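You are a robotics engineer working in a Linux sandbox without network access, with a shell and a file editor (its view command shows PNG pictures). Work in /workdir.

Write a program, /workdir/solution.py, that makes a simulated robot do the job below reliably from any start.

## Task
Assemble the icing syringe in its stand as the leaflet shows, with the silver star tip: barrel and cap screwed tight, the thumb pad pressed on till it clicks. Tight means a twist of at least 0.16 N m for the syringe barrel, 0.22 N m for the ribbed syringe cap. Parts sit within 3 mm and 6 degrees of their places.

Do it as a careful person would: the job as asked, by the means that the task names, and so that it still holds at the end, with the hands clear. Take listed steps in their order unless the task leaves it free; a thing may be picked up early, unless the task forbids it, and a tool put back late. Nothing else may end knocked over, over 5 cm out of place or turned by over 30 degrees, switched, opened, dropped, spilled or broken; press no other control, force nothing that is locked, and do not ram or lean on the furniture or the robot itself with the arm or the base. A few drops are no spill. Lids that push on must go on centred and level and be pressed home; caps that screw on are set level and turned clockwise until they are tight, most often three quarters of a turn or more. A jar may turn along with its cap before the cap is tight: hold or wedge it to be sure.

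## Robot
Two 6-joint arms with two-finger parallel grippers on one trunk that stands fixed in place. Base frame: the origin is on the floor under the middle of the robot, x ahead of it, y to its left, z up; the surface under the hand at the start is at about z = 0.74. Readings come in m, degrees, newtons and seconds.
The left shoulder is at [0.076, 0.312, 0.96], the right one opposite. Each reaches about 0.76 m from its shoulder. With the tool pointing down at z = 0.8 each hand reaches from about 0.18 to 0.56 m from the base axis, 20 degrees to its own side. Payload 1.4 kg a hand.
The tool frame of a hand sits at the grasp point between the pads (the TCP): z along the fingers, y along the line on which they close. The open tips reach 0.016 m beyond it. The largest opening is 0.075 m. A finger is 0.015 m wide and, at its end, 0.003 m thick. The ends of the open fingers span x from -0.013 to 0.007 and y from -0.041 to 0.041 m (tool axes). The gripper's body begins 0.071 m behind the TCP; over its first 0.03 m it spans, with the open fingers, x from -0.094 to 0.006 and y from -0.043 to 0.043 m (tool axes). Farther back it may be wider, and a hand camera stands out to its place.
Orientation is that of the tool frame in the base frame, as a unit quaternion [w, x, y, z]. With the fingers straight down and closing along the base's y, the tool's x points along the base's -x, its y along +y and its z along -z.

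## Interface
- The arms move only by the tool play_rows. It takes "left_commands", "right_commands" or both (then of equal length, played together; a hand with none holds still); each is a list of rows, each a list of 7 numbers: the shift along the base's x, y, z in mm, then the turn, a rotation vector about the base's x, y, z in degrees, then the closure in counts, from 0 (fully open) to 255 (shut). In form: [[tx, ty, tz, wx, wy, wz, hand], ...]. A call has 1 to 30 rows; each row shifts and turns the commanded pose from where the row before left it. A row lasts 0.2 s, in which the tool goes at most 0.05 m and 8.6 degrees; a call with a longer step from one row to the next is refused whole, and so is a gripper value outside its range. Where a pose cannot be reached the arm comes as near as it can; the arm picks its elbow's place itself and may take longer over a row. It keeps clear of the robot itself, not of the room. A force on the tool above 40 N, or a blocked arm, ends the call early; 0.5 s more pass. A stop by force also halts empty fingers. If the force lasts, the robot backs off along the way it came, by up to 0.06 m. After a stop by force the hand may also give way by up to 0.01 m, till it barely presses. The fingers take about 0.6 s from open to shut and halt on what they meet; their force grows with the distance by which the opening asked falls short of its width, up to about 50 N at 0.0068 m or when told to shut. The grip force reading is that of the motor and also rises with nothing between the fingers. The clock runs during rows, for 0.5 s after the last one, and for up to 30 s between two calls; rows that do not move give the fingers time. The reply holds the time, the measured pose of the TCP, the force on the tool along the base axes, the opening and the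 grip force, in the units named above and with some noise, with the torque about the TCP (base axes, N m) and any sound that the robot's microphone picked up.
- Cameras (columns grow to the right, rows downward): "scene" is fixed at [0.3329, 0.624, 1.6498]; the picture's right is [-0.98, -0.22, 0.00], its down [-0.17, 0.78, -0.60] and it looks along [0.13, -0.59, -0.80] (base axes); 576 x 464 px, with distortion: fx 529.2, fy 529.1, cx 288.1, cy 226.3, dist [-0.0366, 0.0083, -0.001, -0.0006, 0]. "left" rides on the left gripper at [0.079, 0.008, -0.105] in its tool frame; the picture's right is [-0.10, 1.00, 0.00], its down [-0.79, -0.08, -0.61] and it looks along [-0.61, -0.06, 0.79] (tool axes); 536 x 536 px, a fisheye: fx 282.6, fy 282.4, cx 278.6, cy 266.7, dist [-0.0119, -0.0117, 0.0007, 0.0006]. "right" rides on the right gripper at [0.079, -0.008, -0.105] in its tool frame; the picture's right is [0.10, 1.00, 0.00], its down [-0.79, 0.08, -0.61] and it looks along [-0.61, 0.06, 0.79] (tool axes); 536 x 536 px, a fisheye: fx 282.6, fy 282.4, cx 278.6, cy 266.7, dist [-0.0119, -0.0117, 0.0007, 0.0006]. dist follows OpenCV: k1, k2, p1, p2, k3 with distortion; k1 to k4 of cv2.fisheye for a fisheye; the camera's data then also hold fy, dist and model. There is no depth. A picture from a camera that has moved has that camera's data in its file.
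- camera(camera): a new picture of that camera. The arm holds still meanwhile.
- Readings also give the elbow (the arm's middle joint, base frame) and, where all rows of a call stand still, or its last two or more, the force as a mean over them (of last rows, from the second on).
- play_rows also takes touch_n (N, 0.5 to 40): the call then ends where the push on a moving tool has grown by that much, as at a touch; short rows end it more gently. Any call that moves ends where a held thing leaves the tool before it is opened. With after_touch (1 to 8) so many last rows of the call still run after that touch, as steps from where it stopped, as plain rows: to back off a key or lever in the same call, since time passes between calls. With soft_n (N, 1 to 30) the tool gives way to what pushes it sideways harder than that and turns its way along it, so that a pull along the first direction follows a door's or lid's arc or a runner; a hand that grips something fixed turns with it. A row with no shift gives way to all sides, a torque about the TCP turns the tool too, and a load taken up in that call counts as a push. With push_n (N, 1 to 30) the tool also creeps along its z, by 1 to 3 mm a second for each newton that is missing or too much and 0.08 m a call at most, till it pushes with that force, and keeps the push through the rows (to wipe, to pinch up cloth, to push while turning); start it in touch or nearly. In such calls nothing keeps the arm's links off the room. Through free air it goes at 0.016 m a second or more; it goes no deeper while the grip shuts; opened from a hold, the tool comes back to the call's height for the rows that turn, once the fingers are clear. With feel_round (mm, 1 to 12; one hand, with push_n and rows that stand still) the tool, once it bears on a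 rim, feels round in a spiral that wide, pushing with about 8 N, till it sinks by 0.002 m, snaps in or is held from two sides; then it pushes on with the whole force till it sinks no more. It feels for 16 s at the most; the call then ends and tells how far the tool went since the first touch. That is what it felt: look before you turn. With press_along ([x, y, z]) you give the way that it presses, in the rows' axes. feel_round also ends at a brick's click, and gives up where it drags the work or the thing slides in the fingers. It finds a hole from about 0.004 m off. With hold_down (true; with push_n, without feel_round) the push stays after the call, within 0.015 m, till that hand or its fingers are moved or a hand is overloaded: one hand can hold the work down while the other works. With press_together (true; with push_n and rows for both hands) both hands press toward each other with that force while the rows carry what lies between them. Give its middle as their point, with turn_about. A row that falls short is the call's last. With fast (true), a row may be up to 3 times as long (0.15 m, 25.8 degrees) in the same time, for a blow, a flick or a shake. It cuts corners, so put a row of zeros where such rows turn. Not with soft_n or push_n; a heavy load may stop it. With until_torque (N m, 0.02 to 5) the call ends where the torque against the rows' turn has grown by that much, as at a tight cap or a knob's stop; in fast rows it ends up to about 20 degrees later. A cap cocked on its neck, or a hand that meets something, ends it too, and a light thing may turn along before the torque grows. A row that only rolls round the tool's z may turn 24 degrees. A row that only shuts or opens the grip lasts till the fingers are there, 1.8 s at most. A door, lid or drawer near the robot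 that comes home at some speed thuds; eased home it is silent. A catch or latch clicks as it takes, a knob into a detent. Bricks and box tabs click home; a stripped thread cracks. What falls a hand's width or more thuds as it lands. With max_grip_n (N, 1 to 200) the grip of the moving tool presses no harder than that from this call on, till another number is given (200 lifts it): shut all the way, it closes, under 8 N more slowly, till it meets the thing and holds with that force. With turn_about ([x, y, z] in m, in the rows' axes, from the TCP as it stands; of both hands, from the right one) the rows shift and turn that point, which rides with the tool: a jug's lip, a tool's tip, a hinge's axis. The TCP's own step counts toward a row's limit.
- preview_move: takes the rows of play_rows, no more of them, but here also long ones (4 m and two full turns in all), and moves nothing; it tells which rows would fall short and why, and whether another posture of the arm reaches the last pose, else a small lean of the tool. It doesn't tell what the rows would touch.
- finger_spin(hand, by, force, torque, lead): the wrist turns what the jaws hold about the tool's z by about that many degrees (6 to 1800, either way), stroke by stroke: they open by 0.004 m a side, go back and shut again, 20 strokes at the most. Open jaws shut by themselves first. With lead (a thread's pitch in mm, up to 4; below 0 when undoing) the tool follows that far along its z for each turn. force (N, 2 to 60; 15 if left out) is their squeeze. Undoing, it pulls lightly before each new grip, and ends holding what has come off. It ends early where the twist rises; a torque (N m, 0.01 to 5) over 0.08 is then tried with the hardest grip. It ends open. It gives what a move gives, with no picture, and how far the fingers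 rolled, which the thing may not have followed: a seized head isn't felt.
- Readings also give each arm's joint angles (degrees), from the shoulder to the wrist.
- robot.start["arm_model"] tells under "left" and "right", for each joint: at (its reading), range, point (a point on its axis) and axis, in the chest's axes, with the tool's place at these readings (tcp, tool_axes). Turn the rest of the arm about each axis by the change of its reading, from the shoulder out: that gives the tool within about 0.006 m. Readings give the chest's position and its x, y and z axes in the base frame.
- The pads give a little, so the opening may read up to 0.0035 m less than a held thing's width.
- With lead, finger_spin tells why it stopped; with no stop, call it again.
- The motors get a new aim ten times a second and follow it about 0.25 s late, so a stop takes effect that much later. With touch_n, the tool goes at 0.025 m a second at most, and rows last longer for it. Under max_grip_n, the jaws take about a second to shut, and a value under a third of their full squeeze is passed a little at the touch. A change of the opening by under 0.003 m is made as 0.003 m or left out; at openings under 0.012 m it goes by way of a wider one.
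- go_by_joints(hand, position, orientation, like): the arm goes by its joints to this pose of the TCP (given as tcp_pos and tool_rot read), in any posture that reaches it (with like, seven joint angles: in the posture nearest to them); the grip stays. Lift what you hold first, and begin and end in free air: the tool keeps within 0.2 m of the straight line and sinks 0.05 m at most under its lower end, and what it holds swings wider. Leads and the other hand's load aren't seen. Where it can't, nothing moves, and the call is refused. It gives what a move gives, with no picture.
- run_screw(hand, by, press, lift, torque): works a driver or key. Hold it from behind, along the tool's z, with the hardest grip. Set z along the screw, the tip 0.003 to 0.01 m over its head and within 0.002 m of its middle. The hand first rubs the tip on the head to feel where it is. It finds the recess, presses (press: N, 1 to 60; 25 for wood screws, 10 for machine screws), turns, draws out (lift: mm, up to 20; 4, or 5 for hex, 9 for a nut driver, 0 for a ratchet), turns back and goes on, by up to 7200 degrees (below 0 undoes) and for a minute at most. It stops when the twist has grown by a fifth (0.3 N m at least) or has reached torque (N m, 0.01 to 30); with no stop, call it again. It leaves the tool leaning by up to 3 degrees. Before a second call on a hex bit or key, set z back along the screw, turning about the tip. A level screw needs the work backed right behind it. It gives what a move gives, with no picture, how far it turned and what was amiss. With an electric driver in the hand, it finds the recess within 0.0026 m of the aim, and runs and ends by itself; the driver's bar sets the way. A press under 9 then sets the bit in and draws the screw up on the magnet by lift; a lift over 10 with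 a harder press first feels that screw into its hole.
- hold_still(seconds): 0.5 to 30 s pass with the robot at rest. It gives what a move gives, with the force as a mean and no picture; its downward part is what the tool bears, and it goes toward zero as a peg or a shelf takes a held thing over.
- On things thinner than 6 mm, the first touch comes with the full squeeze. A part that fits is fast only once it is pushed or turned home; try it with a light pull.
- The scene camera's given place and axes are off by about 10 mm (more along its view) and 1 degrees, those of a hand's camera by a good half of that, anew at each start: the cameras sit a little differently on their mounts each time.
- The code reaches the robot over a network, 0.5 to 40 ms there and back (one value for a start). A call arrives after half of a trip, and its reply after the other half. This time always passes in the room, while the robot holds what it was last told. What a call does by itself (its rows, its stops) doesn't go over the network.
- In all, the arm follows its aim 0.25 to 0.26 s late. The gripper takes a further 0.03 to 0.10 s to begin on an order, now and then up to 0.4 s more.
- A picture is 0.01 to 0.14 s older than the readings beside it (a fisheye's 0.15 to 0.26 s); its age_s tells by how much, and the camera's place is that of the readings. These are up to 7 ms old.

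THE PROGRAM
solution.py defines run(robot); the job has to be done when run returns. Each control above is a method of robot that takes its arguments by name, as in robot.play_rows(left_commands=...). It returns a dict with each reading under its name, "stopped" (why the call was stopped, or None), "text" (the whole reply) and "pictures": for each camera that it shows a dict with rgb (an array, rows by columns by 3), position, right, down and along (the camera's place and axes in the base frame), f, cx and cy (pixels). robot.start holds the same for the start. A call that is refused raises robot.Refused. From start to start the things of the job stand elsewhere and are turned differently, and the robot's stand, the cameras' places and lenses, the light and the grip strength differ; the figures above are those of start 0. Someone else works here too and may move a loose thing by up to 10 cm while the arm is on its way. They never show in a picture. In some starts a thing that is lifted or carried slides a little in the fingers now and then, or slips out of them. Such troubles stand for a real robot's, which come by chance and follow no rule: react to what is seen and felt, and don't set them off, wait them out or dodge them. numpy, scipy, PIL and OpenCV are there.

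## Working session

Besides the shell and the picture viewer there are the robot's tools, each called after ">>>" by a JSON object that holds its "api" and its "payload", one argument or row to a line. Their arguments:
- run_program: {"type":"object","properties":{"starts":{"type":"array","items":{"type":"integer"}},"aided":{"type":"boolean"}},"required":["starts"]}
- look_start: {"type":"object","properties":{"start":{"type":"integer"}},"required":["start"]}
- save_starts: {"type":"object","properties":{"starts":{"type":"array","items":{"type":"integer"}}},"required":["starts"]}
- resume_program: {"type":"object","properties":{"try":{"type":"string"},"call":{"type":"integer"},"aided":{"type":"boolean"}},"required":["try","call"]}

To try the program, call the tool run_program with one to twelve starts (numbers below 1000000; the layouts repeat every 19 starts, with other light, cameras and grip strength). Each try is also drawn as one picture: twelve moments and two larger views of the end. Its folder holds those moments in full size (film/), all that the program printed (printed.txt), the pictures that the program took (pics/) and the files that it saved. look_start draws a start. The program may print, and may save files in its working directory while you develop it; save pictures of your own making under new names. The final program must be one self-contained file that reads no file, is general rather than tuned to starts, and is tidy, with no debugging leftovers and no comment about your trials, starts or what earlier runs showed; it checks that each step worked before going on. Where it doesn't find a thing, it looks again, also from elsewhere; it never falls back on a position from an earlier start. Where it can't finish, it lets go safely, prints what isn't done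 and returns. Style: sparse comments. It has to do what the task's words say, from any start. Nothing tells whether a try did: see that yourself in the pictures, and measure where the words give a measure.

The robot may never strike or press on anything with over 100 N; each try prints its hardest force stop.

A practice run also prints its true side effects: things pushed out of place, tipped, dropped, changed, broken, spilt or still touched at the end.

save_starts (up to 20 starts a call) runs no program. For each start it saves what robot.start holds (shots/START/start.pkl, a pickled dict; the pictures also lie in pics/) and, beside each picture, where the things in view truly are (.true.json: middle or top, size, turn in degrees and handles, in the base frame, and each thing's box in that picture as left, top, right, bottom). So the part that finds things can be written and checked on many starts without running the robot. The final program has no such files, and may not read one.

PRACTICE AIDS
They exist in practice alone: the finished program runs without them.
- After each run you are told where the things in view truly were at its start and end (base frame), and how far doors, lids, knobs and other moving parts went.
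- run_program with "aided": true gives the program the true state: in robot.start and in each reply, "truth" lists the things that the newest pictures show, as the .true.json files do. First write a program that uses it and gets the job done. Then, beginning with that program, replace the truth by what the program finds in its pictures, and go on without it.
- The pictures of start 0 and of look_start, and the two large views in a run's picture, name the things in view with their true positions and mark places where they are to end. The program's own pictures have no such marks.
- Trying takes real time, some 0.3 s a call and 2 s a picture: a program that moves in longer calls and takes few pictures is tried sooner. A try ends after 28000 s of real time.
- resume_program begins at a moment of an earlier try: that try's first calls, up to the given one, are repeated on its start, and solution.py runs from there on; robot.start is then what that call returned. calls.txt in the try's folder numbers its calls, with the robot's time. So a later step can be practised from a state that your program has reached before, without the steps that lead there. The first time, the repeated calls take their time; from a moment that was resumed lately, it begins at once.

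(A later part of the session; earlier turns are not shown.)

```bash
cd /workdir && cat src/arm.py src/scene.py src/devlog.py; cat solution.py
```

```text
from belief import *
from chain import *

NONE = np.zeros(6)
STAND_WEIGHT = 14


class Arm:
    """One arm. Poses are true ones in the room's frame; joint angles are those that the motors read."""
    STIFFNESS = np.array([80, 80, 80, 12, 10, 10])
    GRAIN = rad([0.08, 0.3, 0.22, 0.3, 0.3, 0.3])
    STICK = rad([0, 0.1, 0.05, 0.22, 0.2, 0.25])
    DRIFT = rad([0.15, 0.05, 0.05, 0.5, 0.5, 0.35])
    LEAD = rad(11)
    PIVOT = pose(p=[0.5, 0, 0.8])

    def __init__(self, robot, side, belief):
        self.robot, self.side, self.belief = robot, side, belief
        self.sign = 1 if side == 'left' else -1
        self.chain = Chain(robot.start['arm_model'][side], side)
        self.offsets = belief.claim(rad([0.5, 0.15, 0.15, 3, 1.5, 3]))
        self.drift = belief.claim(self.DRIFT)
        self.sag = belief.claim(NONE)
        self.footing = belief.claim(spread(np.array([10, 4, 3]), 0.5))
        self.mount, self.cast = MOUNTS[side], np.zeros(3, np.float32)
        self.closure, self.held, self.width, self.clicked = 0, None, 0.0, False
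        self.limits = self.chain.range + rad([[0.5, 0.5, 20, 0.5, 0.5, 0.5], [-0.5] * 6])
        self.read(robot.start)
        self.aim, self.seen_at = self.chain.forward(self.q), self.q

    def read(self, reply):
        self.reply = reply
        q = self.chain.angles(reply[self.side + '_joint angles'])
        J = self.chain.jacobian(q)[:3]
        miss = reply[self.side + '_tcp_pos'] - self.chain.forward(q)[:3, 3]
        self.q = q + J.T @ np.linalg.solve(J @ J.T + 0.01 * np.eye(3), miss)
        self.gap = reply[self.side + '_finger_gap']
        self.force = np.array(reply[self.side + '_force'])
        self.clicked |= any(sound in reply.get('text', '') for sound in ('snap', 'click'))

    def errors(self):
        x = self.belief.x
        return nudged(self.PIVOT, x[self.footing]) @ inv(self.PIVOT), x[self.offsets] + x[self.drift] + x[self.sag]

    def links(self, q):
        W, error = self.errors()
        points, axes, T = self.chain.links(q + error)
        return apply(W, points), axes @ W[:3, :3].T, W @ T

    def solve(self, T):
        W, error = self.errors()
        return self.chain.inverse(inv(W) @ T, error)

    @property
    def pose(self):
        return self.links(self.q)[2]

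    def jacobian(self):
        points, axes, _ = self.links(self.q)
        J = np.zeros((6, len(self.belief.x)))
        J[:, self.offsets] = J[:, self.drift] = J[:, self.sag] = np.c_[np.cross(points, axes), axes].T
        J[:, self.footing] = twists(np.eye(3), self.PIVOT[:3, 3])
        return J

    def motion_at(self, point, q=None):
        """How a point that rides with the hand shifts, and the hand turns, with each joint."""
        points, axes, _ = self.links(self.q if q is None else q)
        return np.c_[np.cross(axes, point - points), axes].T

    def picture(self):
        view = View(self.robot.camera(camera=self.side)['pictures'][self.side])
        way = norm(self.q - self.seen_at)
        keep = np.full(6, np.exp(-way ** 2 - 0.2 * way))
        keep[0] *= 0.5 if abs(self.q - self.seen_at)[0] > rad(0.1) else 0.97
        self.belief.fade(self.drift, keep, self.DRIFT * np.sqrt(1.01 - keep ** 2))
        self.belief.fade(self.sag, 0, self.DRIFT * 3 * self.heavy)
        self.seen_at = self.q
        return view

    @property
    def gripping(self):
        return self.closure == 255 and self.gap > 0.003

    @property
    def heavy(self):
        return bool(self.held) and self.held.name == 'stand'

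    def commands(self, q, way, push=NONE, point=(0, 0, 0)):
        """Motor aims that lead each joint by its friction, bear the load and push with a wrench at a point of the tool."""
        points, axes, T = self.links(q)
        torques = self.torques(points, axes, apply(T, np.array([point])), np.asarray(push))
        if self.heavy:
            torques += self.torques(points, axes, apply(T @ inv(self.pose), self.held.centre[None]), np.r_[STAND_WEIGHT * Z, 0, 0, 0])
        width, middle = self.chain.friction(q, torques)
        return np.clip(q + middle + way * width + torques / self.STIFFNESS, *self.limits)

    @staticmethod
    def torques(points, axes, point, wrench):
        return np.sum(axes * (np.cross(point - points, wrench[..., None, :3]) + wrench[..., None, 3:]), -1)

    def go(self, command):
        """Give the motors one aim, in absolute terms. Close to the other hand only rows are accepted."""
        aim = self.chain.forward(command)
        quaternion = Rotation.from_matrix(aim[:3, :3]).as_quat()[[3, 0, 1, 2]]
        try:
            self.read(self.robot.go_by_joints(hand=self.side, position=aim[:3, 3].tolist(), orientation=quaternion.tolist()))
        except self.robot.Refused:
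            note('REFUSED')
            return self.play(command[None])
        self.aim = self.chain.forward(self.q) if self.reply['stopped'] else aim
        return not self.reply['stopped']

    def relax(self):
        self.go(self.commands(self.q, 0))

    def play(self, commands):
        """Play motor aims, one a row. Tells whether they all ran."""
        rows, aims = [], [self.aim]
        for T in self.chain.forward(commands):
            d = offset(aims[-1], T)
            n = int(max(norm(d[:3]) / 0.045, deg(norm(d[3:])) / 8)) + 1
            rows += [[*map(float, d[:3] * 1000 / n), *map(float, deg(d[3:]) / n), self.closure]] * n
            aims += [nudged(aims[-1], d * (i + 1) / n) for i in range(n)]
        for i in range(0, len(rows), 30):
            self.read(self.robot.play_rows(**{self.side + '_commands': rows[i:i + 30]}))
            if self.reply['stopped'] or 'out of reach' in self.reply['text']:
                self.aim = self.chain.forward(self.q)
                return False
        self.aim = aims[-1]
        return True

    def haul(self, commands):
        """Give motor aims one by one, never leading the shoulder by more than counts as a blocked arm."""
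        twice = np.repeat(commands, 2, 0)
        commands = (twice[1:] + twice[:-1]) / 2
        while len(commands):
            least = self.q[1] - self.LEAD
            n = max(np.cumprod(commands[:4, 1] > least).sum(), 1)
            command, commands = commands[n - 1], commands[n:]
            command[1] = max(command[1], least)
            if not self.go(command):
                return False
        return True

    def follow(self, path, push=NONE, point=(0, 0, 0), rest=True):
        """Go through joint angles, pushing all the while, and then let the joints rest."""
        ways, anchor, way = [], self.q, np.zeros(6)
        for q, ahead in zip(path, [*path[1:], path[-1]]):
            moves = abs(ahead - anchor) > self.GRAIN / 2
            way, anchor = np.where(moves, np.sign(ahead - anchor), way), np.where(moves, q, anchor)
            ways.append(way)
        commands = self.commands(path, np.array(ways), push, point)
        if self.heavy:
            done = self.haul(commands)
        else:
            done = self.play(np.array([*commands, commands[-1], *[commands[-1], self.commands(path[-1], 0)] * rest]))
        record(self, path, commands, ways, push, rest, done)
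        if not done:
            self.relax()
        note('      follow', self.side[0], len(path), 'miss', np.round(deg(self.q - path[-1]), 2).tolist(), 'way', way.astype(int).tolist(), 'F', self.force.tolist(), 'bend', int(deg(self.q[2]) + 76))
        return done

    def line(self, goal, step=0.008, start=None):
        """Joint angles along a straight line to a pose, and their least slack."""
        start = self.pose if start is None else start
        d = offset(start, goal)
        n = int(max(norm(d[:3]) / step, norm(d[3:]) / step * 0.15)) + 1
        path, slack = self.solve(np.array([nudged(start, d * (i + 1) / n) for i in range(n)]))
        return path, slack.min()

    def sweep(self, goal, start=None):
        """Joint angles along an eased straight line of the joints."""
        start = self.q if start is None else start
        n = int(np.max(deg(abs(goal - start)) / [3, 3, 3, 5, 5, 7])) + 2
        t = np.arange(1, n + 1) / n
        return start + np.outer(0.6 * t + 0.4 * (0.5 - 0.5 * np.cos(np.pi * t)), goal - start)

    def settle(self, goal, point, allow, slant=False, tries=6):
        """Bring a point of the hand within the allowed error, moving only such joints as help.
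        With slant, what counts is where the point would land if the shoulder alone lowered it."""
        choices = (np.arange(1, 64)[:, None] >> np.arange(6)) & 1
        for _ in range(tries + 1):
            here = apply(self.pose @ inv(goal), point)
            J, W = self.motion_at(here), np.eye(6)
            if slant:
                W[:2, 2] = -J[:2, 1] / J[2, 1]
            miss = W @ np.r_[point - here, offset(self.pose, goal)[3:]] / allow
            note('      settle', miss * allow)
            if abs(miss).max() < 1 or _ == tries:
                return abs(miss).max() < 1
            J = W @ J / allow[:, None] * choices[:, None]
            Jt = np.swapaxes(J, 1, 2)
            steps = np.linalg.solve(Jt @ J + np.eye(6) / rad(3) ** 2, (Jt @ miss)[..., None])[..., 0]
            steps = np.sign(steps) * np.maximum(abs(steps), self.GRAIN) * choices
            cost = np.sum(((J @ steps[..., None])[..., 0] - miss) ** 2, 1) + np.sum((J * self.GRAIN * 0.6) ** 2, (1, 2))
            step = steps[np.argmin(cost)]
            self.go(self.commands(self.q + step + np.sign(step) * self.STICK, np.sign(step)))
            self.relax()

    def counts(self, gap):
        return int(np.clip(round((OPEN - gap) / OPEN * 255), 0, 255))

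    def set_gap(self, gap, newtons=200):
        self.closure = self.counts(gap)
        self.read(self.robot.play_rows(**{self.side + '_commands': [[0] * 6 + [self.closure]]}, max_grip_n=newtons))
        if self.reply['stopped']:
            self.relax()
from arm import *
from find import *

WOOD = np.float32([5.13, 5.0, 4.74])


class Scene:
    def __init__(self, robot):
        self.belief = Belief()
        self.arms = [Arm(robot, side, self.belief) for side in ('left', 'right')]
        self.things = {name: Thing(name, shape, self.belief) for name, shape in shapes().items()}
        views = [self.calibrate(arm, View(robot.start['pictures'][arm.side])) for arm in self.arms]
        self.find_board(views)
        for arm, view in zip(self.arms, views):
            self.see(arm, view)

    def __getitem__(self, name):
        return self.things[name]

    def other(self, arm):
        return self.arms[arm is self.arms[0]]

    def calibrate(self, arm, view):
        """Find the camera's place on the hand, and its colour cast from the bare table."""
        arm.mount = fit_mount([view], arm.side)
        self.prepare(arm, view)
        uv = view.project(grid(np.arange(0.27, 0.38, 0.005), np.arange(-0.45, 0.45, 0.01), [TABLE]))
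        seen = sample(view.free, uv)[0] > 0.99
        arm.cast = view.cast = np.median(np.log(sample(view.image, uv)[0][seen] + 12), 0) - WOOD
        return view

    def prepare(self, arm, view):
        view.cast, view.pose = arm.cast, arm.pose @ arm.mount
        view.free *= 1 - hand_mask(view, arm.mount, arm.gap)
        return view

    def find_board(self, views):
        P = grid(np.arange(-0.125, 0.13, 0.025), np.arange(-0.4875, 0.5, 0.025), [0])
        sign = np.where((abs(P[:, 0]) < 0.07) & (abs(P[:, 1]) < 0.4), 1, -1)
        places = grid(np.arange(0.38, 0.68, 0.01), np.arange(-0.25, 0.25, 0.01), [BOARD])
        score = sum(sample((v.cue('blue') - v.cue('wood')) * v.free, v.project(places[:, None] + P)) @ sign for v in views)
        T = pose(p=places[np.argmax(score)])
        self['board'].put(T, spread(np.array([30, 30, 0]), np.array([0, 0, 0.3])))
        for name in ('table', 'block', 'plain tip'):
            self[name].put(T, spread(0, 0), self['board'])

    def see(self, arm, view):
        """Correct the belief with one picture."""
        other, eye = self.other(arm), view.pose[:3, 3]
        back = inv(other.pose)
        hand = lambda P, eye: hand_hides(apply(back, P), apply(back, eye), other.gap)
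        things = [t for t in self.things.values() if t.known]
        things = [t for t in things if angle(t.centre - eye, view.pose[:3, 2]) < 62 + deg(t.size / norm(t.centre - eye))]
        solid = [t for t in things if not t.shape.clear and t.name != 'table']
        screens = [[screen(s) for s in solid if s is not t and overlap(s, t, eye)] + [hand] for t in things]
        belief, x, P, best = self.belief, self.belief.x, self.belief.P, (-1,)
        for doubt in (0, 1.5, 4):
            belief.x, belief.P = x.copy(), P.copy()
            belief.fade(arm.offsets, 1, doubt * (arm.DRIFT + rad(0.1)))
            sightings = [Sighting(view, *pair) for pair in zip(things, screens)]
            absorb(belief, arm, sightings)
            weights = np.array([min(s.count, 80) * (s.thing is not arm.held) for s in sightings])
            fit = (weights @ [min(s.score, 0.6) for s in sightings] + 10) / (weights.sum() + 20)
            note('      fit', doubt, fit)
            best = max(best, (fit - 0.03 * (doubt > 0), sightings, belief.x, belief.P), key=lambda b: b[0])
            if fit > 0.42:
                break
        _, sightings, belief.x, belief.P = best
        view.pose, view.sightings = arm.pose @ arm.mount, {s.thing.name: s for s in sightings}
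        view.on_board = inv(self['board'].pose) @ view.pose
        view.load = arm.held and view.project(apply(arm.held.pose, arm.held.shape.P))
        seen(self, arm, view)
        return view

    def freedom(self, thing):
        """How a part may have shifted unnoticed: between the jaws, or on what it stands on."""
        if thing.parent in self.arms:
            return spread(np.array([2, 0.5, 2]), np.array([1.5, 4, 1.5]))
        upright = abs(thing.pose[2, 2]) > 0.999
        return spread(np.array([2, 2, 0.5]), np.array([1, 1, 5])) if upright else spread(2, 5)

    def nearby(self, view, thing, most=28):
        """The believed pose, and those close to it in which a part's outline shows best."""
        frame = thing.parent.pose if thing.parent in self.arms else pose(spin(X, np.pi / 2), thing.centre)
        steps, angles = np.linspace(-0.018, 0.018, 25), rad(np.arange(-most, most + 1, 4))
        shifts = grid(steps, [0], steps) @ frame[:3, :3].T
        turned = frame @ pose(spin(Y, angles)) @ inv(frame) @ thing.pose
        total, weight = np.swapaxes([view.match(thing, T, shifts, view.free, 150) for T in turned], 0, 1)
        fit = total / (weight + 0.1) - 4 * norm(shifts, axis=1) - 4 / most * abs(angles[:, None])
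        peaks = np.flatnonzero(fit.ravel() == ndimage.maximum_filter(fit.reshape(-1, 25, 25), 3).ravel())
        best = np.unravel_index(peaks[np.argsort(-fit.flat[peaks])[:5]], fit.shape)
        return [thing.pose, *shifted(turned[best[0]], shifts[best[1]])]

    def reconsider(self, arm, view, thing, guesses, sigma, inertia=0):
        """Try other poses of a thing against a picture, and keep the one that fits clearly best.
        With inertia, a pose has to fit the better the farther off it is."""
        belief, usual = self.belief, view.sightings[thing.name]
        first = thing.base, belief.x, belief.P
        best, ends = (usual.score + 0.08, usual, *first), np.outer([0, thing.height], Z)
        were = apply(thing.pose, ends)
        for T in guesses:
            belief.x, belief.P = first[1].copy(), first[2].copy()
            thing.put(T, sigma, thing.parent)
            trial = Sighting(view, thing, usual.screens)
            absorb(belief, arm, [trial])
            note('      guess', thing.name, usual.score, trial.score, trial.count, offset(T, thing.pose))
            merit = trial.score - inertia * min(norm(apply(thing.pose, ends) - were, axis=1).mean(), 0.015)
            if merit > best[0] and trial.count > 0.6 * usual.count:
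                best = merit, trial, thing.base, belief.x, belief.P
        view.sightings[thing.name], thing.base, belief.x, belief.P = best[1:]

    def locate(self, views):
        """Find the leaflet and the loose parts: where they were if they still show there, else anywhere on the table."""
        for view in views:
            view.pose = self['board'].pose @ view.on_board
            if view.load is not None:
                cv2.fillConvexPoly(view.free, cv2.convexHull(np.int32(view.load)), 0)
        search, doubtful = Search(views, [self[name] for name in ('table', 'board', 'block', 'plain tip')]), []

        def accept(thing, merit, T):
            note('found', thing.name, merit, None if T is None else T[:3, 3], tru(self, thing.name, room=T))
            thing.merit = merit
            if merit < 0.45:
                thing.forget()
            else:
                self.lay(thing, T, spread(3, 4) if thing.name in RESTS else spread(4, 1))
                for part in self.things.values():
                    if thing in (part, part.parent):
                        search.claim(part)

        for thing in map(self.things.get, ('leaflet', *RESTS)):
            if thing.parent in (None, self['board']):
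                found = search.again(thing) if thing.known else (0, None)
                accept(thing, *found) if found[0] > 0.6 and found[0] > 0.8 * thing.merit else doubtful.append((thing, found))
        for thing, found in doubtful:
            fresh = search.part(thing) if thing.name in RESTS else search.leaflet(thing, self['board'])
            accept(thing, *max(found, fresh, key=lambda f: f[0]))

    def lay(self, thing, T, sigma):
        """Note a part as lying loose. One that stands about level on the table or the board is taken to do so exactly."""
        up = np.sign(T[2, 2]) * T[:3, 2]
        level = nudged(T @ pose(p=thing.middle), np.r_[0, 0, 0, rotvec(align(up, Z))]) @ pose(p=-thing.middle)
        lowest = apply(level, thing.shape.P)[:, 2].min()
        sunk = lowest - (BOARD if lowest > TABLE + 0.005 else TABLE)
        if angle(up, Z) < (6 if thing.size > 0.05 else 9) and abs(sunk) < 0.004:
            T, sigma = shifted(level, -sunk * Z), np.minimum(sigma, [1, 1, 0.0004, 0.02, 0.02, 1])
        thing.put(T, sigma, self['board'])

    def attach(self, thing, arm, G):
        """Note a part as held: the jaws have centred it and turned it square to them."""
        T = inv(arm.pose) @ thing.pose
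        held = apply(inv(G), [0, 0, 0]) - inv(G)[:3, 2] * inv(G)[:3, 2].dot(inv(G)[:3, 3])
        point, axis = apply(T @ G, held), unit(T[:3, 2] * [1, 0, 1])
        R = align(inv(G)[:3, 2], axis) @ inv(G)[:3, :3]
        thing.put(arm.pose @ pose(R, point * [1, 0, 1] - R @ apply(G, held)), spread(np.array([1.5, 0.3, 1.5]), np.array([1.5, 3, 1.5])), arm)
        arm.held = thing
"dev only: note() and seen() are injected as builtins"
import builtins,numpy as np,cv2,pickle,os,time,io
class Dev:
    out=None;calls=0;pics=0;t=0;echo=False;save=True;robot=None
def fmt(a):
    if isinstance(a,np.ndarray) and a.shape==(6,): return '[%.1f %.1f %.1f | %.1f %.1f %.1f]'%tuple(a*[1e3,1e3,1e3,57.3,57.3,57.3])
    if isinstance(a,np.ndarray): return np.array2string(a,precision=4,suppress_small=True,max_line_width=200)
    if isinstance(a,(float,np.floating)): return '%.4g'%a
    return str(a)
def note(*a):
    line='c%d t%.0f p%d  '%(Dev.calls,Dev.t,Dev.pics-1)+' '.join(fmt(x) for x in a)
    if Dev.out: Dev.out.write(line+'\n');Dev.out.flush()
    if Dev.echo: print(line)
def overlay(view,sc=1):
    from geo import apply
    im=cv2.resize(view.rgb[...,::-1],None,fx=sc,fy=sc,interpolation=cv2.INTER_CUBIC)
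    for n,s in view.sightings.items():
        if s.eye is None or not len(s.points[0]): continue
        uv=view.project(apply(s.thing.pose,s.points[0]))
        for u,v in uv: cv2.circle(im,(int((u+.5)*sc),int((v+.5)*sc)),0,(0,255,0) if s.score>.3 else (0,0,255),-1)
    return cv2.rotate(im,cv2.ROTATE_180)
def seen(scene,arm,view):
    Dev.pics+=1
    if Dev.out:
        os.makedirs('ov',exist_ok=True)
        cv2.imwrite('ov/%03d.jpg'%(Dev.pics-1),overlay(view,2),[1,88])
        note('   see',arm.side[0],' '.join('%s%.2f/%d'%(n[:3],s.score,s.count) for n,s in view.sightings.items() if s.count>=4 and n not in('plain tip',)))
        Dev.truth.update({NAMES.get(t['name'],t['name']):t for t in getattr(Dev,'last',{}).get('truth') or []})
NAMES={v:k for k,v in {'stand':'syringe stand','nose':'six-sided syringe nose','tip':'collared star tip','barrel':'syringe barrel','roll':'chilled buttercream roll','plunger':'syringe plunger','grip':'winged finger grip','cap':'ribbed syringe cap','pad':'thumb pad'}.items()}
Dev.truth={}
def tru(S,*names,room=None):
    "true and believed middle relative to the stand's foot, mm"
    Dev.truth.update({NAMES.get(t['name'],t['name']):t for t in getattr(Dev,'last',{}).get('truth') or []})
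    if room is not None:
        t=Dev.truth.get(names[0]);from geo import apply,angle
        return '' if not t else 'err %s tilt %.0f true %d'%(np.round((apply(room,S[names[0]].middle)-t['centre'])*1000).astype(int).tolist(),angle(room[:3,2],[0,0,1]),t['tilt'])
    if 'stand' not in Dev.truth: return ''
    o=np.array(Dev.truth['stand']['centre'])-[0,0,.032];out=''
    for n in names:
        t=Dev.truth.get(n)
        if t: out+=' %s true %s yaw %d tilt %d, believed %s'%(n,np.round((np.array(t['centre'])-o)*1000),t['yaw']-Dev.truth['stand']['yaw'],t['tilt'],np.round((S[n].centre-S['stand'].centre+[0,0,.032])*1000,1).tolist())
    return out
def record(arm,path,commands,ways,push,rest,done):
    if Dev.out: pickle.dump((arm.side,path[-1],commands[-1],ways[-1],push,rest,done,arm.heavy,arm.q,len(path),Dev.calls),open('follow.pkl','ab'))
builtins.record=record
builtins.tru=tru
builtins.note=note;builtins.seen=seen
class Proxy:
    def __init__(s,robot):
        s.r=robot;s.start=robot.start;s.Refused=robot.Refused
    def __getattr__(s,name):
        f=getattr(s.r,name)
        def call(**k):
            r=f(**k)
            if name=='camera' and getattr(Dev,'job',None):
                os.makedirs('st',exist_ok=True);pic=dict(r['pictures'][k['camera']]);pic['rgb']=cv2.imencode('.png',pic['rgb'])[1]
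                pickle.dump((dumps(Dev.job),k['camera'],pic,r.get('truth')),open('st/%03d.pkl'%Dev.pics,'wb'))
            Dev.calls+=1;Dev.t=r.get('t',Dev.t);Dev.last=r
            odd=[l for l in r.get('text','').split('\n') if l and not l.startswith(('t:','left_','right_','chest','left joints allow','right joints allow','stops so far'))] if name!='camera' else []
            if odd or r.get('stopped'): note('   TEXT',name,r.get('stopped'),' / '.join(odd)[:400])
            return r
        return call
def dumps(obj):
    from shape import Shape
    from parts import shapes
    from view import View
    f=io.BytesIO();p=pickle.Pickler(f);names={id(t.shape):n for n,t in (obj.scene if hasattr(obj,'scene') else obj).things.items()}
    p.persistent_id=lambda o:('shape',names[id(o)]) if isinstance(o,Shape) and id(o) in names else ('robot',0) if isinstance(o,Proxy) else ('none',0) if isinstance(o,View) else None
    p.dump(obj);return f.getvalue()
_S={}
def loads(b,robot=None):
    from parts import shapes
    if not _S: _S.update(shapes())
    u=pickle.Unpickler(io.BytesIO(b));u.persistent_load=lambda k:_S[k[1]] if k[0]=='shape' else robot if k[0]=='robot' else None
    return u.load()
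def checkpoint(job,name):
    note('=== checkpoint',name)
    pickle.dump((dumps(job),Dev.calls,Dev.pics),open('ck_%s.pkl'%name,'wb'))
def restore(path,robot):
    b,Dev.calls,Dev.pics=pickle.load(open(path,'rb'));job=Dev.job=loads(b,robot);return job
def begin(robot):
    Dev.out=open('log.txt','w');return Proxy(robot)
builtins.checkpoint=checkpoint
def state(run,n):
    "job, arm, view, truth as they were just before picture n was used"
    import glob;from view import View
    b,side,pic,truth=pickle.load(open(glob.glob('/workdir/runs/%s*'%run)[0]+'/st/%03d.pkl'%n,'rb'));pic['rgb']=cv2.imdecode(pic['rgb'],1)
    job=loads(b);arm=job.scene.arms[side=='right']
    class R:
        def camera(s,camera): return {'pictures':{camera:pic}}
    arm.robot=R()
    return job,arm,job.scene.prepare(arm,arm.picture()),{NAMES.get(t['name'],t['name']):t for t in truth or []}
def final(w):
    Dev.truth.update({NAMES.get(t['name'],t['name']):t for t in getattr(Dev,'last',{}).get('truth') or []})
    if 'stand' not in Dev.truth: return ''
    o=np.array(Dev.truth['stand']['centre'])-[0,0,.032];want=dict(nose=71,tip=68,barrel=132,roll=126,plunger=199,grip=173,cap=186,pad=243)
    bad=['%s%s'%(n,np.round((Dev.truth[n]['centre']-o)*1000-[0,0,z])) for n,z in want.items() if n in Dev.truth and np.linalg.norm((Dev.truth[n]['centre']-o)*1000-[0,0,z])>2.3]
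    s='ALL IN PLACE' if not bad else 'OFF: '+' '.join(bad[:2]);note(s);return s
import sys,os
os.environ['OMP_NUM_THREADS']=os.environ['OPENBLAS_NUM_THREADS']='1'
sys.path[:0]=['/workdir/src']
from devlog import *
from job import *
import job
FROM=None;UPTO='pad'
def run(robot):
    robot=begin(robot);names=list(SEATS)
    if FROM: w=restore('/workdir/runs/%s/ck_%s.pkl'%FROM,robot);names=names[names.index(FROM[1]):]
    else: w=Dev.job=Job(robot)
    try:
        for n in names[:names.index(UPTO)+1]:
            checkpoint(w,n);w.do(n);note('DONE',n,tru(w.scene,n))
    except Stuck as e: print('NOT DONE',n,e);note('GAVE UP',n,e)
    w.finish();print(final(w))
```

```bash
cd /workdir && cat src/geo.py src/chain.py src/lens.py src/shape.py src/view.py src/parts.py
```

```text
from collections import namedtuple
from contextlib import suppress

import cv2
import numpy as np
from scipy import ndimage
from scipy.linalg import block_diag
from scipy.spatial.transform import Rotation

X, Y, Z = np.eye(3)
DOWN = np.diag([-1.0, 1.0, -1.0])
rad, deg, norm = np.radians, np.degrees, np.linalg.norm


def unit(v):
    v = np.asarray(v, float)
    return v / np.maximum(norm(v, axis=-1, keepdims=True), 1e-12)


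def rot(v):
    return Rotation.from_rotvec(v).as_matrix()


def rotvec(R):
    return Rotation.from_matrix(R).as_rotvec()


def spin(axis, angle):
    K, a = np.cross(np.eye(3), axis), np.asarray(angle)[..., None, None]
    return np.eye(3) + np.sin(a) * K + (1 - np.cos(a)) * (K @ K)


def angle(a, b):
    return deg(np.arccos(np.clip(np.sum(unit(a) * unit(b), -1), -1, 1)))


def align(a, b):
    """The least rotation that takes direction a to direction b."""
    c = np.cross(a, b)
    if norm(c) < 1e-9:
        c = np.cross(a, X if abs(a[0]) < 0.9 else Y)
    return rot(unit(c) * rad(angle(a, b)))


def pose(R=np.eye(3), p=(0, 0, 0)):
    R, p = np.asarray(R, float), np.asarray(p, float)
    T = np.zeros(np.broadcast_shapes(R.shape[:-2], p.shape[:-1]) + (4, 4))
    T[..., :3, :3], T[..., :3, 3], T[..., 3, 3] = R, p, 1
    return T


def inv(T):
    R = np.swapaxes(T[..., :3, :3], -1, -2)
    return pose(R, -(R @ T[..., :3, 3:])[..., 0])


def apply(T, P):
    return np.asarray(P) @ np.swapaxes(T[..., :3, :3], -1, -2) + (T[:3, 3] if T.ndim == 2 else T[..., None, :3, 3])


def shifted(T, d):
    return pose(T[..., :3, :3], T[..., :3, 3] + d)


def nudged(T, d):
    """T shifted by d[:3] and turned about its own origin by d[3:], both in the outer frame."""
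    return pose(rot(d[3:]) @ T[:3, :3], T[:3, 3] + d[:3])


def offset(A, B):
    """The nudge that takes pose A to pose B."""
    return np.r_[B[:3, 3] - A[:3, 3], rotvec(B[:3, :3] @ A[:3, :3].T)]


def leaning(heading, lean, roll=0.0):
    """Tool axes with the fingers leaning from straight down toward a heading (degrees)."""
    return spin(Z, rad(heading)) @ spin(Y, -rad(lean)) @ DOWN @ spin(Z, rad(roll))


def twists(R, p):
    """Shifts along the axes R and turns about them at p, as motions of the whole space."""
    return np.block([[R, np.cross(p, R.T).T], [np.zeros((3, 3)), R]])


def ramp(x, a, b):
    return np.float32(np.clip((x - a) / (b - a), 0, 1))


def spread(mm, degrees):
    """Standard deviations of a pose."""
    return np.r_[np.ones(3) * mm / 1000, np.ones(3) * rad(degrees)]


def grid(*axes):
    return np.stack(np.meshgrid(*axes, indexing='ij'), -1).reshape(-1, len(axes))
from geo import *


class Chain:
    """Closed-form kinematics of one arm, in angles that mean the same for both arms."""
    USED = [0, 1, 3, 4, 5, 6]
    ZERO = rad([0, 0, 90, 90, 90, 0])
    SHOULDER = np.array([0.02, 0.96])
    UPPER, FORE, WRIST = 0.264, np.array([0.245, 0.06]), 0.074
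    TCP = np.array([0.044, 0.0, 0.1663])
    WEIGHTS = np.array([9.8, 10.8, 4.4, 7.4]) * (np.arange(6)[:, None] < [2, 3, 4, 6])

    def __init__(self, model, side):
        self.base = np.array([*model['point'][0][:2], 0.0])
        self.sign = np.array([-1, 1, 1, 1, 1, 1] if side == 'left' else [1, 1, 1, 1, -1, -1])
        self.range = np.sort((rad(model['range'])[self.USED].T - self.ZERO) * self.sign, axis=0)

    def angles(self, reading):
        return (rad(reading)[self.USED] - self.ZERO) * self.sign

    def links(self, q):
        """Points on and directions of the six joint axes, and the tool's pose."""
        q = np.moveaxis(np.asarray(q, float), -1, 0)
        R1 = spin(Z, q[0])
        R2, R3, R4 = (R1 @ spin(Y, a) for a in np.cumsum(q[1:4], axis=0))
        R5 = R4 @ spin(X, q[4])
        R = R5 @ spin(Z, q[5]) @ DOWN
        shoulder = self.base + R1 @ [self.SHOULDER[0], 0, self.SHOULDER[1]]
        elbow = shoulder + R2 @ [0, 0, self.UPPER]
        pitch = elbow + R3 @ [self.FORE[0], 0, self.FORE[1]]
        wrist = pitch - R4 @ [0, 0, self.WRIST]
        points = np.stack([self.base + 0 * wrist, shoulder, elbow, pitch, wrist, wrist], -2)
        axes = np.stack([R1 @ Z, R1 @ Y, R1 @ Y, R1 @ Y, R4 @ X, R5 @ Z], -2)
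        return points, axes, pose(R, wrist + R @ self.TCP)

    def forward(self, q):
        return self.links(q)[2]

    def jacobian(self, q):
        points, axes, T = self.links(q)
        return np.vstack([np.cross(axes, T[:3, 3] - points).T, axes.T])

    def friction(self, q, borne):
        """Half width and middle of the band of commands within which each joint stays where it is."""
        points, axes, T = self.links(q)
        centres = np.concatenate([(points[..., 1:4, :] + points[..., 2:5, :]) / 2, points[..., 4:5, :] + 0.07 * T[..., None, :3, 2]], -2)
        levers = np.cross(centres[..., None, :, :] - points[..., None, :], -Z)
        load = np.sum(np.sum(levers * axes[..., None, :], -1) * self.WEIGHTS, -1)
        return (rad([0.48, 0.4, 0.39, 0.8, 0.88, 0.88] + abs(load - borne) * [0, 0.15, 0.15, 0.43, 0.5, 0]),
                rad([0, -0.08, -0.17, 0, 0, 0] - load * [0, 0.025, 0, 0.12, 0.9, 0]))

    def inverse(self, T, error=0):
        """Joint angles, and how many degrees they keep from their limits (negative: out of reach)."""
        R = T[..., :3, :3]
        wrist = T[..., :3, 3] - R @ self.TCP - self.base
        heading = np.arctan2(wrist[..., 1], wrist[..., 0])
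        M = spin(Z, -heading) @ R @ DOWN
        pitch = np.arctan2(M[..., 0, 2], M[..., 2, 2])
        yaw = -np.arcsin(np.clip(M[..., 1, 2], -1, 1))
        roll = np.arctan2(M[..., 1, 0], M[..., 1, 1])
        r = norm(wrist[..., :2], axis=-1) + self.WRIST * np.sin(pitch) - self.SHOULDER[0]
        h = wrist[..., 2] + self.WRIST * np.cos(pitch) - self.SHOULDER[1]
        fore = norm(self.FORE)
        cos = (r * r + h * h - self.UPPER ** 2 - fore ** 2) / (2 * self.UPPER * fore)
        bend = np.arccos(np.clip(cos, -1, 1))
        shoulder = np.arctan2(r, h) - np.arctan2(fore * np.sin(bend), self.UPPER + fore * np.cos(bend))
        elbow = bend - np.arctan2(*self.FORE)
        q = np.stack([heading, shoulder, elbow, pitch - shoulder - elbow, yaw, roll], -1) - error
        slack = deg(np.minimum(q - self.range[0], self.range[1] - q).min(-1))
        stretch = np.where(cos < 1, (deg(bend) - 16) / 2, -8 - 100 * (cos - 1))
        return q, np.minimum(slack, np.minimum(stretch, 200 * (norm(wrist[..., :2], axis=-1) - 0.07)))
from geo import *


class Lens:
    def __init__(self, pic):
        self.f = np.array([pic['f'], pic['fy']])
        self.c = np.array([pic['cx'], pic['cy']])
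        self.k = np.r_[np.asarray(pic['dist'])[3::-1], 1]

    def project(self, P):
        r = np.maximum(norm(P[..., :2], axis=-1), 1e-9)
        t = np.minimum(np.arctan2(r, P[..., 2]), 1.5)
        return self.c + self.f * P[..., :2] * (t * np.polyval(self.k, t * t) / r)[..., None]

    def rays(self, uv):
        m = (np.asarray(uv, float) - self.c) / self.f
        d = np.maximum(norm(m, axis=-1), 1e-9)
        t = d
        for _ in range(6):
            t = d / np.polyval(self.k, t * t)
        return np.concatenate([m * (np.sin(t) / d)[..., None], np.cos(t)[..., None]], -1)


def camera_pose(pic):
    R = np.array([pic['right'], pic['down'], pic['along']]).T
    return pose(Rotation.from_matrix(R).as_matrix(), pic['position'])
from geo import *


class Shape:
    """A solid of turned and extruded pieces (given in mm): its edges, and a voxel grid for what it hides."""

    def __init__(self, turned=(), prisms=(), cuts=(), lines=(), step=1.5, voxel=0.5, clear=False):
        self.step, self.voxel, self.clear = step, voxel, clear
        self.creases, self.cones = [], []
        for profile, *at in turned:
            self._turn(np.array(profile, float), np.array([*(at[0] if at else (0, 0)), 0.0]))
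        for outline, z0, z1 in prisms:
            self._extrude(np.array(outline, float), z0, z1, 1)
        for outline, z0, z1 in cuts:
            self._extrude(np.array(outline, float), z0, z1, -1)
        for r, z in lines:
            e = self._circle(r)
            self._add(r * e + z * Z, np.cross(Z, e), e, e, 2)
        P, tangent, n1, n2, kind, edge = map(np.concatenate, zip(*self.creases))
        self.cones = np.array(self.cones).reshape(-1, 8) / ([1000] * 5 + [1] * 3)
        self.box = np.array([P.min(0), P.max(0)]) / 1000
        self._fill(turned, prisms, cuts)
        P, e = P / 1000, 0.0015 * voxel
        real = np.where(kind == 1, self.holds(P + e * unit(n1 - n2)) & self.holds(P + e * unit(n2 - n1)),
                        self.holds(P - e * (n1 + n2)))
        self.P, self.tangent, self.n1, self.n2, self.kind, self.edge = (v[real] for v in (P, tangent, n1, n2, kind, edge))
        self._hollow()

    def _circle(self, r):
        a = np.linspace(0, 2 * np.pi, max(12, int(2 * np.pi * r / self.step)), endpoint=False)
        return np.stack([np.cos(a), np.sin(a), 0 * a], -1)

    def _add(self, P, tangent, n1, n2, kind):
        one = np.ones(len(P), int)
        self.creases.append([P, tangent + 0 * P, n1 + 0 * P, n2 + 0 * P, kind * one, len(self.creases) * one])

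    def _turn(self, profile, at):
        d = np.roll(profile, -1, 0) - profile
        normals = unit(d[:, ::-1] * [1, -1])
        for i, (r, z) in enumerate(profile):
            a, b = normals[i - 1], normals[i]
            if r > 0:
                e = self._circle(r)
                self._add(at + r * e + z * Z, np.cross(Z, e), a[0] * e + a[1] * Z, b[0] * e + b[1] * Z,
                          int(a[0] * b[1] < a[1] * b[0]))
            n = int(norm(d[i]) / self.step) if b[0] > 0.2 else 0
            for t in (np.arange(n) + 0.5) / max(n, 1):
                self.cones.append([*at, *(profile[i] + t * d[i]), *b, len(self.creases) - 1])

    def _extrude(self, outline, z0, z1, side):
        d = np.roll(outline, -1, 0) - outline
        normals = side * unit(np.c_[d[:, 1], -d[:, 0], 0 * d[:, 0]])
        for i, corner in enumerate(outline):
            n = max(1, int(norm(d[i]) / self.step))
            P = np.c_[corner + np.outer((np.arange(n) + 0.5) / n, d[i]), np.zeros(n)]
            self._add(P + z1 * Z, unit([*d[i], 0]), normals[i], Z, 0)
            self._add(P + z0 * Z, unit([*d[i], 0]), normals[i], -side * Z, int(side < 0))
            n = int((z1 - z0) / self.step)
            P = np.r_[corner, 0] + np.outer(z0 + (np.arange(n) + 0.5) / max(n, 1) * (z1 - z0), Z)
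            self._add(P, Z, normals[i - 1], normals[i], int(side * np.cross(normals[i - 1], normals[i])[2] < 0))

    def _fill(self, turned, prisms, cuts):
        self.low, high = self.box * 1000 + [[-2 * self.voxel], [2 * self.voxel]]
        x, y, z = (np.arange(a, b, self.voxel) + self.voxel / 2 for a, b in zip(self.low, high))
        grid = np.zeros((len(x), len(y), len(z)), bool)
        for profile, *at in turned:
            cx, cy = at[0] if at else (0, 0)
            r = np.round(np.hypot(x[:, None] - cx, y - cy) * 10).astype(int)
            section = np.zeros((r.max() + 1, 10 * int(z[-1] - z[0] + 2)), np.uint8)
            cv2.fillPoly(section, [np.int32(np.round((np.array(profile)[:, ::-1] - [z[0], 0]) * 10))], 1)
            grid |= (section[:, np.round((z - z[0]) * 10).astype(int)] > 0)[r]
        for pieces, value in ((prisms, True), (cuts, False)):
            for outline, z0, z1 in pieces:
                plan = np.zeros(grid.shape[:2], np.uint8)
                corners = (np.array(outline)[:, ::-1] - [y[0], x[0]]) / self.voxel
                cv2.fillPoly(plan, [np.int32(np.round(corners * 16))], 1, shift=4)
                grid[(plan > 0)[..., None] & (z > z0) & (z < z1)] = value
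        self.grid = grid

    def _hollow(self):
        grid, self.grid = self.grid, ndimage.binary_erosion(self.grid)
        skin = (np.argwhere(grid & ~self.grid) + 0.5) * self.voxel + self.low
        self.skin = np.random.default_rng(0).permutation(skin)[:3000] / 1000

    def holds(self, P):
        i = np.clip(((P * 1000 - self.low) / self.voxel).astype(np.int32), 0, np.array(self.grid.shape) - 1)
        return self.grid[i[..., 0], i[..., 1], i[..., 2]]

    def hides(self, P, eye):
        """Which of the points this solid hides from the eye."""
        d = unit(eye - P) + 1e-12
        a, b = (self.box[:, None] - P) / d
        near = np.maximum(np.minimum(a, b).max(1), 0.002 * self.voxel)
        far = np.minimum(np.maximum(a, b).min(1), norm(eye - P, axis=1))
        hit = near < far
        t = near[hit, None] + (far - near)[hit, None] * np.linspace(0, 1, 40) ** 1.3
        hit[hit] = self.holds(P[hit, None] + t[..., None] * d[hit, None]).any(1)
        return hit

    def contours(self, eye):
        """The edge points that the eye sees: place, tangent, outward side, kind (0 outline, 1 crease, 2 line), number."""
        to = unit(eye - self.P)
        f1, f2 = np.sum(to * self.n1, 1), np.sum(to * self.n2, 1)
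        outline = (self.kind == 0) & (f1 * f2 < 0)
        crease = (np.minimum(f1, f2) > 0) & (np.sum(self.n1 * self.n2, 1) < 0.9)
        keep = outline | crease | ((self.kind == 2) & (abs(f1) > 0.25))
        at, (r, z, nr, nz, number) = self.cones[:, :3], self.cones[:, 3:].T
        e = eye - at
        cos = (r * nr - nz * (e[:, 2] - z)) / (nr * np.maximum(np.hypot(e[:, 0], e[:, 1]), 1e-6))
        found = [(self.P[keep], self.tangent[keep], (self.n1 + self.n2)[keep],
                  np.where(self.kind == 2, 2, ~outline)[keep], self.edge[keep])]
        for side in (-1, 1):
            a = np.arctan2(e[:, 1], e[:, 0]) + side * np.arccos(np.clip(cos, -1, 1))
            out = np.stack([np.cos(a), np.sin(a), 0 * a], -1)
            cone = (at + r[:, None] * out + np.outer(z, Z), np.outer(nr, Z) - nz[:, None] * out,
                    nr[:, None] * out + np.outer(nz, Z), np.zeros(len(a), int), 1000 + number.astype(int))
            found.append([v[abs(cos) < 1] for v in cone])
        found = [np.concatenate(v) for v in zip(*found)]
        seen = ~self.hides(found[0], eye) & ~self.holds(found[0] + unit(found[2]) * 0.003 * self.voxel)
        return [v[seen | (found[3] == 2)] for v in found]
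from shape import *
from lens import *

TONES = np.float32([[1 / 3, 1.22, 0.71], [1 / 3, 0, -1.42], [1 / 3, -1.22, 0.71]])


def sample(image, uv):
    uv = np.float32(uv).reshape(-1, *uv.shape[-2:])
    return cv2.remap(image, uv[..., 0], uv[..., 1], cv2.INTER_LINEAR, borderMode=cv2.BORDER_REPLICATE)


class View:
    def __init__(self, pic):
        self.lens = Lens(pic)
        self.rgb = pic['rgb']
        self.image = cv2.GaussianBlur(np.float32(pic['rgb']), (0, 0), 0.6)
        self.cast = np.zeros(3, np.float32)
        self.cues = {}
        v, u = np.indices(self.image.shape[:2])
        self.free = np.float32(np.hypot(u - self.lens.c[0], v - self.lens.c[1]) < 290)
        self.free[:2] = self.free[-2:] = self.free[:, :2] = self.free[:, -2:] = 0

    def project(self, P):
        return self.lens.project(apply(inv(self.pose), P))

    def cue(self, colour):
        """How well each pixel fits a named colour, from 0 to 1. Odd is whatever is neither board nor table."""
        if not self.cues:
            r, g, b = np.moveaxis(np.log(self.image + 12) - self.cast, 2, 0)
            u, w = r - g, b - g
            self.cues = dict(blue=ramp(w - u, -0.02, 0.12) * ramp(u, 0.1, 0) * ramp(g, 3.7, 4.0),
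                             wood=ramp(u - w, 0.2, 0.3) * ramp(u, -0.02, 0.05) * ramp(u, 0.33, 0.23),
                             pink=ramp(u, 0.22, 0.38) * ramp(w, -0.25, -0.1),
                             green=ramp(u, 0.03, -0.05) * ramp(w, -0.18, -0.33),
                             white=ramp(u - w, 0.33, 0.22) * ramp(u - w, -0.14, -0.04) * ramp(abs(u), 0.2, 0.12)
                             * ramp(g, 4.2, 4.55), odd=1)
            tone = cv2.GaussianBlur(np.dstack([u, w, g]), (0, 0), 0.8)
            for ground, usual in (('blue', [-0.11, 0.1, 4.5]), ('wood', [0.13, -0.26, 5.0])):
                bare = tone[::3, ::3][(self.cues[ground] * self.free)[::3, ::3] > 0.9]
                d = tone - np.float32(np.median(bare, 0) if len(bare) > 100 else usual)
                self.cues['odd'] *= np.maximum.reduce([ramp(np.hypot(d[..., 0], d[..., 1]), 0.04, 0.1),
                                                       ramp(d[..., 2], 0.25, 0.4), ramp(d[..., 2], -0.6, -0.9)])
        return self.cues.get(colour)

    def grain(self):
        """Strength and direction (as a doubled angle) of edges and of dark lines, blurred for a coarse search."""
        if 'grain' not in self.cues:
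            log = np.log(self.image + 25)
            gx, gy = (cv2.Sobel(log, -1, *d, scale=0.125) for d in ((1, 0), (0, 1)))
            size = np.sqrt(np.mean(gx * gx + gy * gy, 2))
            field = np.dstack([np.mean(gx * gx - gy * gy, 2), np.mean(2 * gx * gy, 2)])
            xx, xy, yy = (cv2.Sobel(log[..., 1], -1, *d, scale=0.25) for d in ((2, 0), (1, 1), (0, 2)))
            bend = np.dstack([xx - yy, 2 * xy]) * ramp(xx + yy, 0, 0.02)[..., None]
            self.cues['grain'] = cv2.GaussianBlur(np.dstack([field / (size * (size + 0.04) + 1e-6)[..., None],
                                                             3 * bend / (norm(bend, axis=2, keepdims=True) + 0.04)]), (0, 0), 1.5)
        return self.cues['grain']

    def frame(self, C, contours):
        """Contour points as pixels, with their outward direction and their pixel shift per metre of motion."""
        P, tangent, out = contours[:3]
        probes = P + np.concatenate([np.stack([0 * P, tangent, out]), 0 * P + np.eye(3)[:, None]]) * 1e-4
        uv = self.lens.project(apply(inv(C), probes))
        across = unit(uv[1] - uv[0])[:, ::-1] * [1, -1]
        across *= np.where(np.sum(across * (uv[2] - uv[0]), 1) < 0, -1, 1)[:, None]
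        return uv[0], across, np.sum((uv[3:] - uv[0]) * across, -1).T / 1e-4

    def match(self, thing, T, shifts, mask, count=50):
        """For each shift of pose T, how well the thing's outline fits and how much of it is in sight."""
        C = inv(T) @ self.pose
        points = thing.contours(C[:3, 3])
        points = [v[points[3] != 1 if thing.colour else slice(None)] for v in points]
        points = [v[::len(v) // count + 1] for v in points]
        across = np.float32(self.frame(C, points)[1])
        uv = self.project(apply(T, points[0]) + shifts[:, None])
        turn = np.stack([across[:, 0] ** 2 - across[:, 1] ** 2, 2 * across.prod(1)], 1)
        turn = np.c_[turn * (points[3] < 2)[:, None], turn * (points[3] == 2)[:, None]]
        cue, seen, outline = self.cue(thing.colour or 'odd'), sample(mask, uv), points[3] == 0
        step = sum(sample(cue, uv - k * across) - sample(cue, uv + k * across) for k in (1.5, 4)) / 2
        fit = 2 * np.mean(seen * np.sum(sample(self.grain(), uv) * turn, 2), 1)
        return np.array([fit + seen * step @ outline / (len(outline) if thing.shape.clear else sum(outline) + 1), seen.mean(1)])

    def edges(self, C, contours, reach, cue=None):
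        """Look across each contour point for its edge. C is the camera's pose in the points' frame.
        Gives the points, the pixel shift per metre of their motion, the shift found and how sure it is."""
        uv, across, gain = self.frame(C, contours)
        along, kind = across[:, ::-1] * [1, -1], contours[3]
        h = 0.5 if reach < 7 else 1.0
        s = np.arange(-np.ceil(reach) - 2, np.ceil(reach) + 2.01, h)
        line = uv[:, None] + s[:, None] * across[:, None]
        left, middle, right = (sample(self.image, line + k * along[:, None]) @ TONES for k in (-1.2, 0, 1.2))
        profile = (left + middle + right) / 3
        level = ndimage.uniform_filter1d(profile[..., 0], int(8 / h) + 1, axis=1) + 25
        strength = np.sqrt(np.gradient(profile, h, axis=1) ** 2 @ np.ones(3, np.float32)) / level
        askew = np.sqrt((right - left) ** 2 @ np.ones(3, np.float32)) / 2.4 / level
        if np.any(kind == 2):
            ridge = ndimage.gaussian_filter1d(profile[..., 0], 0.9 / h, axis=1, order=2) / h ** 2 / level
            strength = np.where(kind[:, None] == 2, 2.5 * np.maximum(ridge, 0), strength)
            askew[kind == 2] *= 0.5
        merit = strength / (strength + 0.06) / (1 + (2 * askew / (strength + 0.01)) ** 4)
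        if cue is not None:
            c, k = sample(cue, line), int(2 / h)
            inside, outside = np.roll(c, k, 1), np.roll(c, -k, 1)
            merit *= np.where(kind[:, None] == 0, (0.15 + 0.85 * inside) * (1 - 0.7 * outside), 0.6)
        peak = (strength > np.roll(strength, 1, 1)) & (strength >= np.roll(strength, -1, 1)) & (abs(s) <= reach)
        merit *= peak * (sample(self.free, line) > 0.99)
        i = np.argmax(merit * np.exp(-(s / reach) ** 2), 1).clip(1, len(s) - 2)
        n = np.arange(len(uv))
        a, b, c = (strength[n, i + k] for k in (-1, 0, 1))
        shift = s[i] + h * np.clip(0.5 * (a - c) / np.minimum(a - 2 * b + c, -1e-9), -1, 1)
        return contours[0], gain, shift, merit[n, i]


def normal_equations(rows, shift, weight, reach):
    """Robust least squares of edge shifts: the information matrix and vector."""
    weight = weight / (1 + (shift / (0.4 * reach)) ** 2) / (0.5 * reach) ** 2
    return rows.T @ (rows * weight[:, None]), rows.T @ (weight * shift)
from shape import *

TABLE, BOARD = 0.74, 0.75


def polygon(r, n, start=0.0):
    return [(r * np.cos(a), r * np.sin(a)) for a in start + np.arange(n) * 2 * np.pi / n]


def hexagon(flats):
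    return polygon(flats / np.sqrt(3), 6, np.pi / 6)


def rectangle(x0, x1, y0, y1):
    return [(x0, y0), (x1, y0), (x1, y1), (x0, y1)]


def wings(r, w, reach):
    a = np.arcsin(w / r)
    half = [(reach - w + w * np.cos(t), w * np.sin(t)) for t in np.linspace(-np.pi / 2, np.pi / 2, 13)]
    half += [(r * np.cos(t), r * np.sin(t)) for t in np.linspace(a, np.pi - a, 25)]
    return half + [(-x, -y) for x, y in half]


def shapes():
    posts = [([(0, 11), (3.7, 11), (3.7, 54), (0, 54)], p) for p in polygon(26.2, 6)]
    return {
        'table': Shape(prisms=[(rectangle(-322, 490, -681, 681), -40, -10)], step=15, voxel=5),
        'board': Shape(prisms=[(rectangle(-69.2, 69.2, -399.2, 399.2), -10, 0)], step=6, voxel=2),
        'block': Shape(prisms=[(rectangle(-20.1, 20.1, 162.2, 255.4), 0, 36)], step=2.5, voxel=1),
        'plain tip': Shape([([(0, 36), (9, 36), (9, 48), (12, 48), (12, 57), (8.5, 57), (8.5, 40), (0, 40)], (0, 237))]),
        'leaflet': Shape(prisms=[([(0, 0), (193, 0), (193, 3), (7, 3), (136, 262), (132, 265)], -210, 210)], step=8, voxel=2),
        'stand': Shape([([(0, 0), (60, 0), (60, 14.5), (0, 14.5)],),
                        ([(13.8, 52), (32.1, 52), (32.1, 64), (18, 64), (18, 56), (13.8, 56)],)] + posts,
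                       cuts=[(hexagon(40.5), 56, 64.01)], step=2),
        'nose': Shape([([(9.2, 0), (13, 0), (13, 18), (16.5, 18), (16.5, 29.8), (9.2, 29.8)],)],
                      [(hexagon(39.6), 0, 19.6)], [(polygon(9.5, 24), -1, 19.8)]),
        'tip': Shape([([(0, 0), (5.4, 0), (9.2, 35), (9.2, 44.1), (12, 44.1), (12, 53), (8.5, 53), (7, 20), (0, 20)],)]),
        'barrel': Shape([([(0, 0), (22, 0), (22, 92.3), (19.4, 92.3), (19.4, 112), (0, 112)],)],
                        lines=[(22, 25.4 + 14.06 * i) for i in range(5)], clear=True),
        'roll': Shape([([(0, 0), (13.4, 0), (16, 4), (16, 58), (13.4, 62), (0, 62)],)]),
        'plunger': Shape([([(0, 0), (14.7, 0), (16.7, 3), (16.7, 8.9), (6.1, 8.9), (6.1, 76), (4, 76), (4, 82),
                            (2.8, 84), (0, 84)],)]),
        'grip': Shape(prisms=[(wings(25.9, 9.3, 53.8), 0, 9)], cuts=[(polygon(19.9, 60), 0, 9)]),
        'cap': Shape([([(20, 0), (24.5, 0), (24.5, 17), (6.2, 17), (6.2, 15), (20, 15)],)]),
        'pad': Shape([([(4.4, 0), (8.8, 0), (8.8, 6), (16, 10.2), (16, 19.9), (0, 19.9), (0, 10), (4.4, 10)],)], step=1.2)}


COLOURS = {'table': 'wood', 'board': 'blue', 'block': 'odd', 'leaflet': 'odd', 'stand': 'odd', 'nose': 'pink',
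           'barrel': 'odd', 'roll': 'green', 'plunger': 'white', 'grip': 'pink', 'cap': 'white', 'pad': 'pink'}
```

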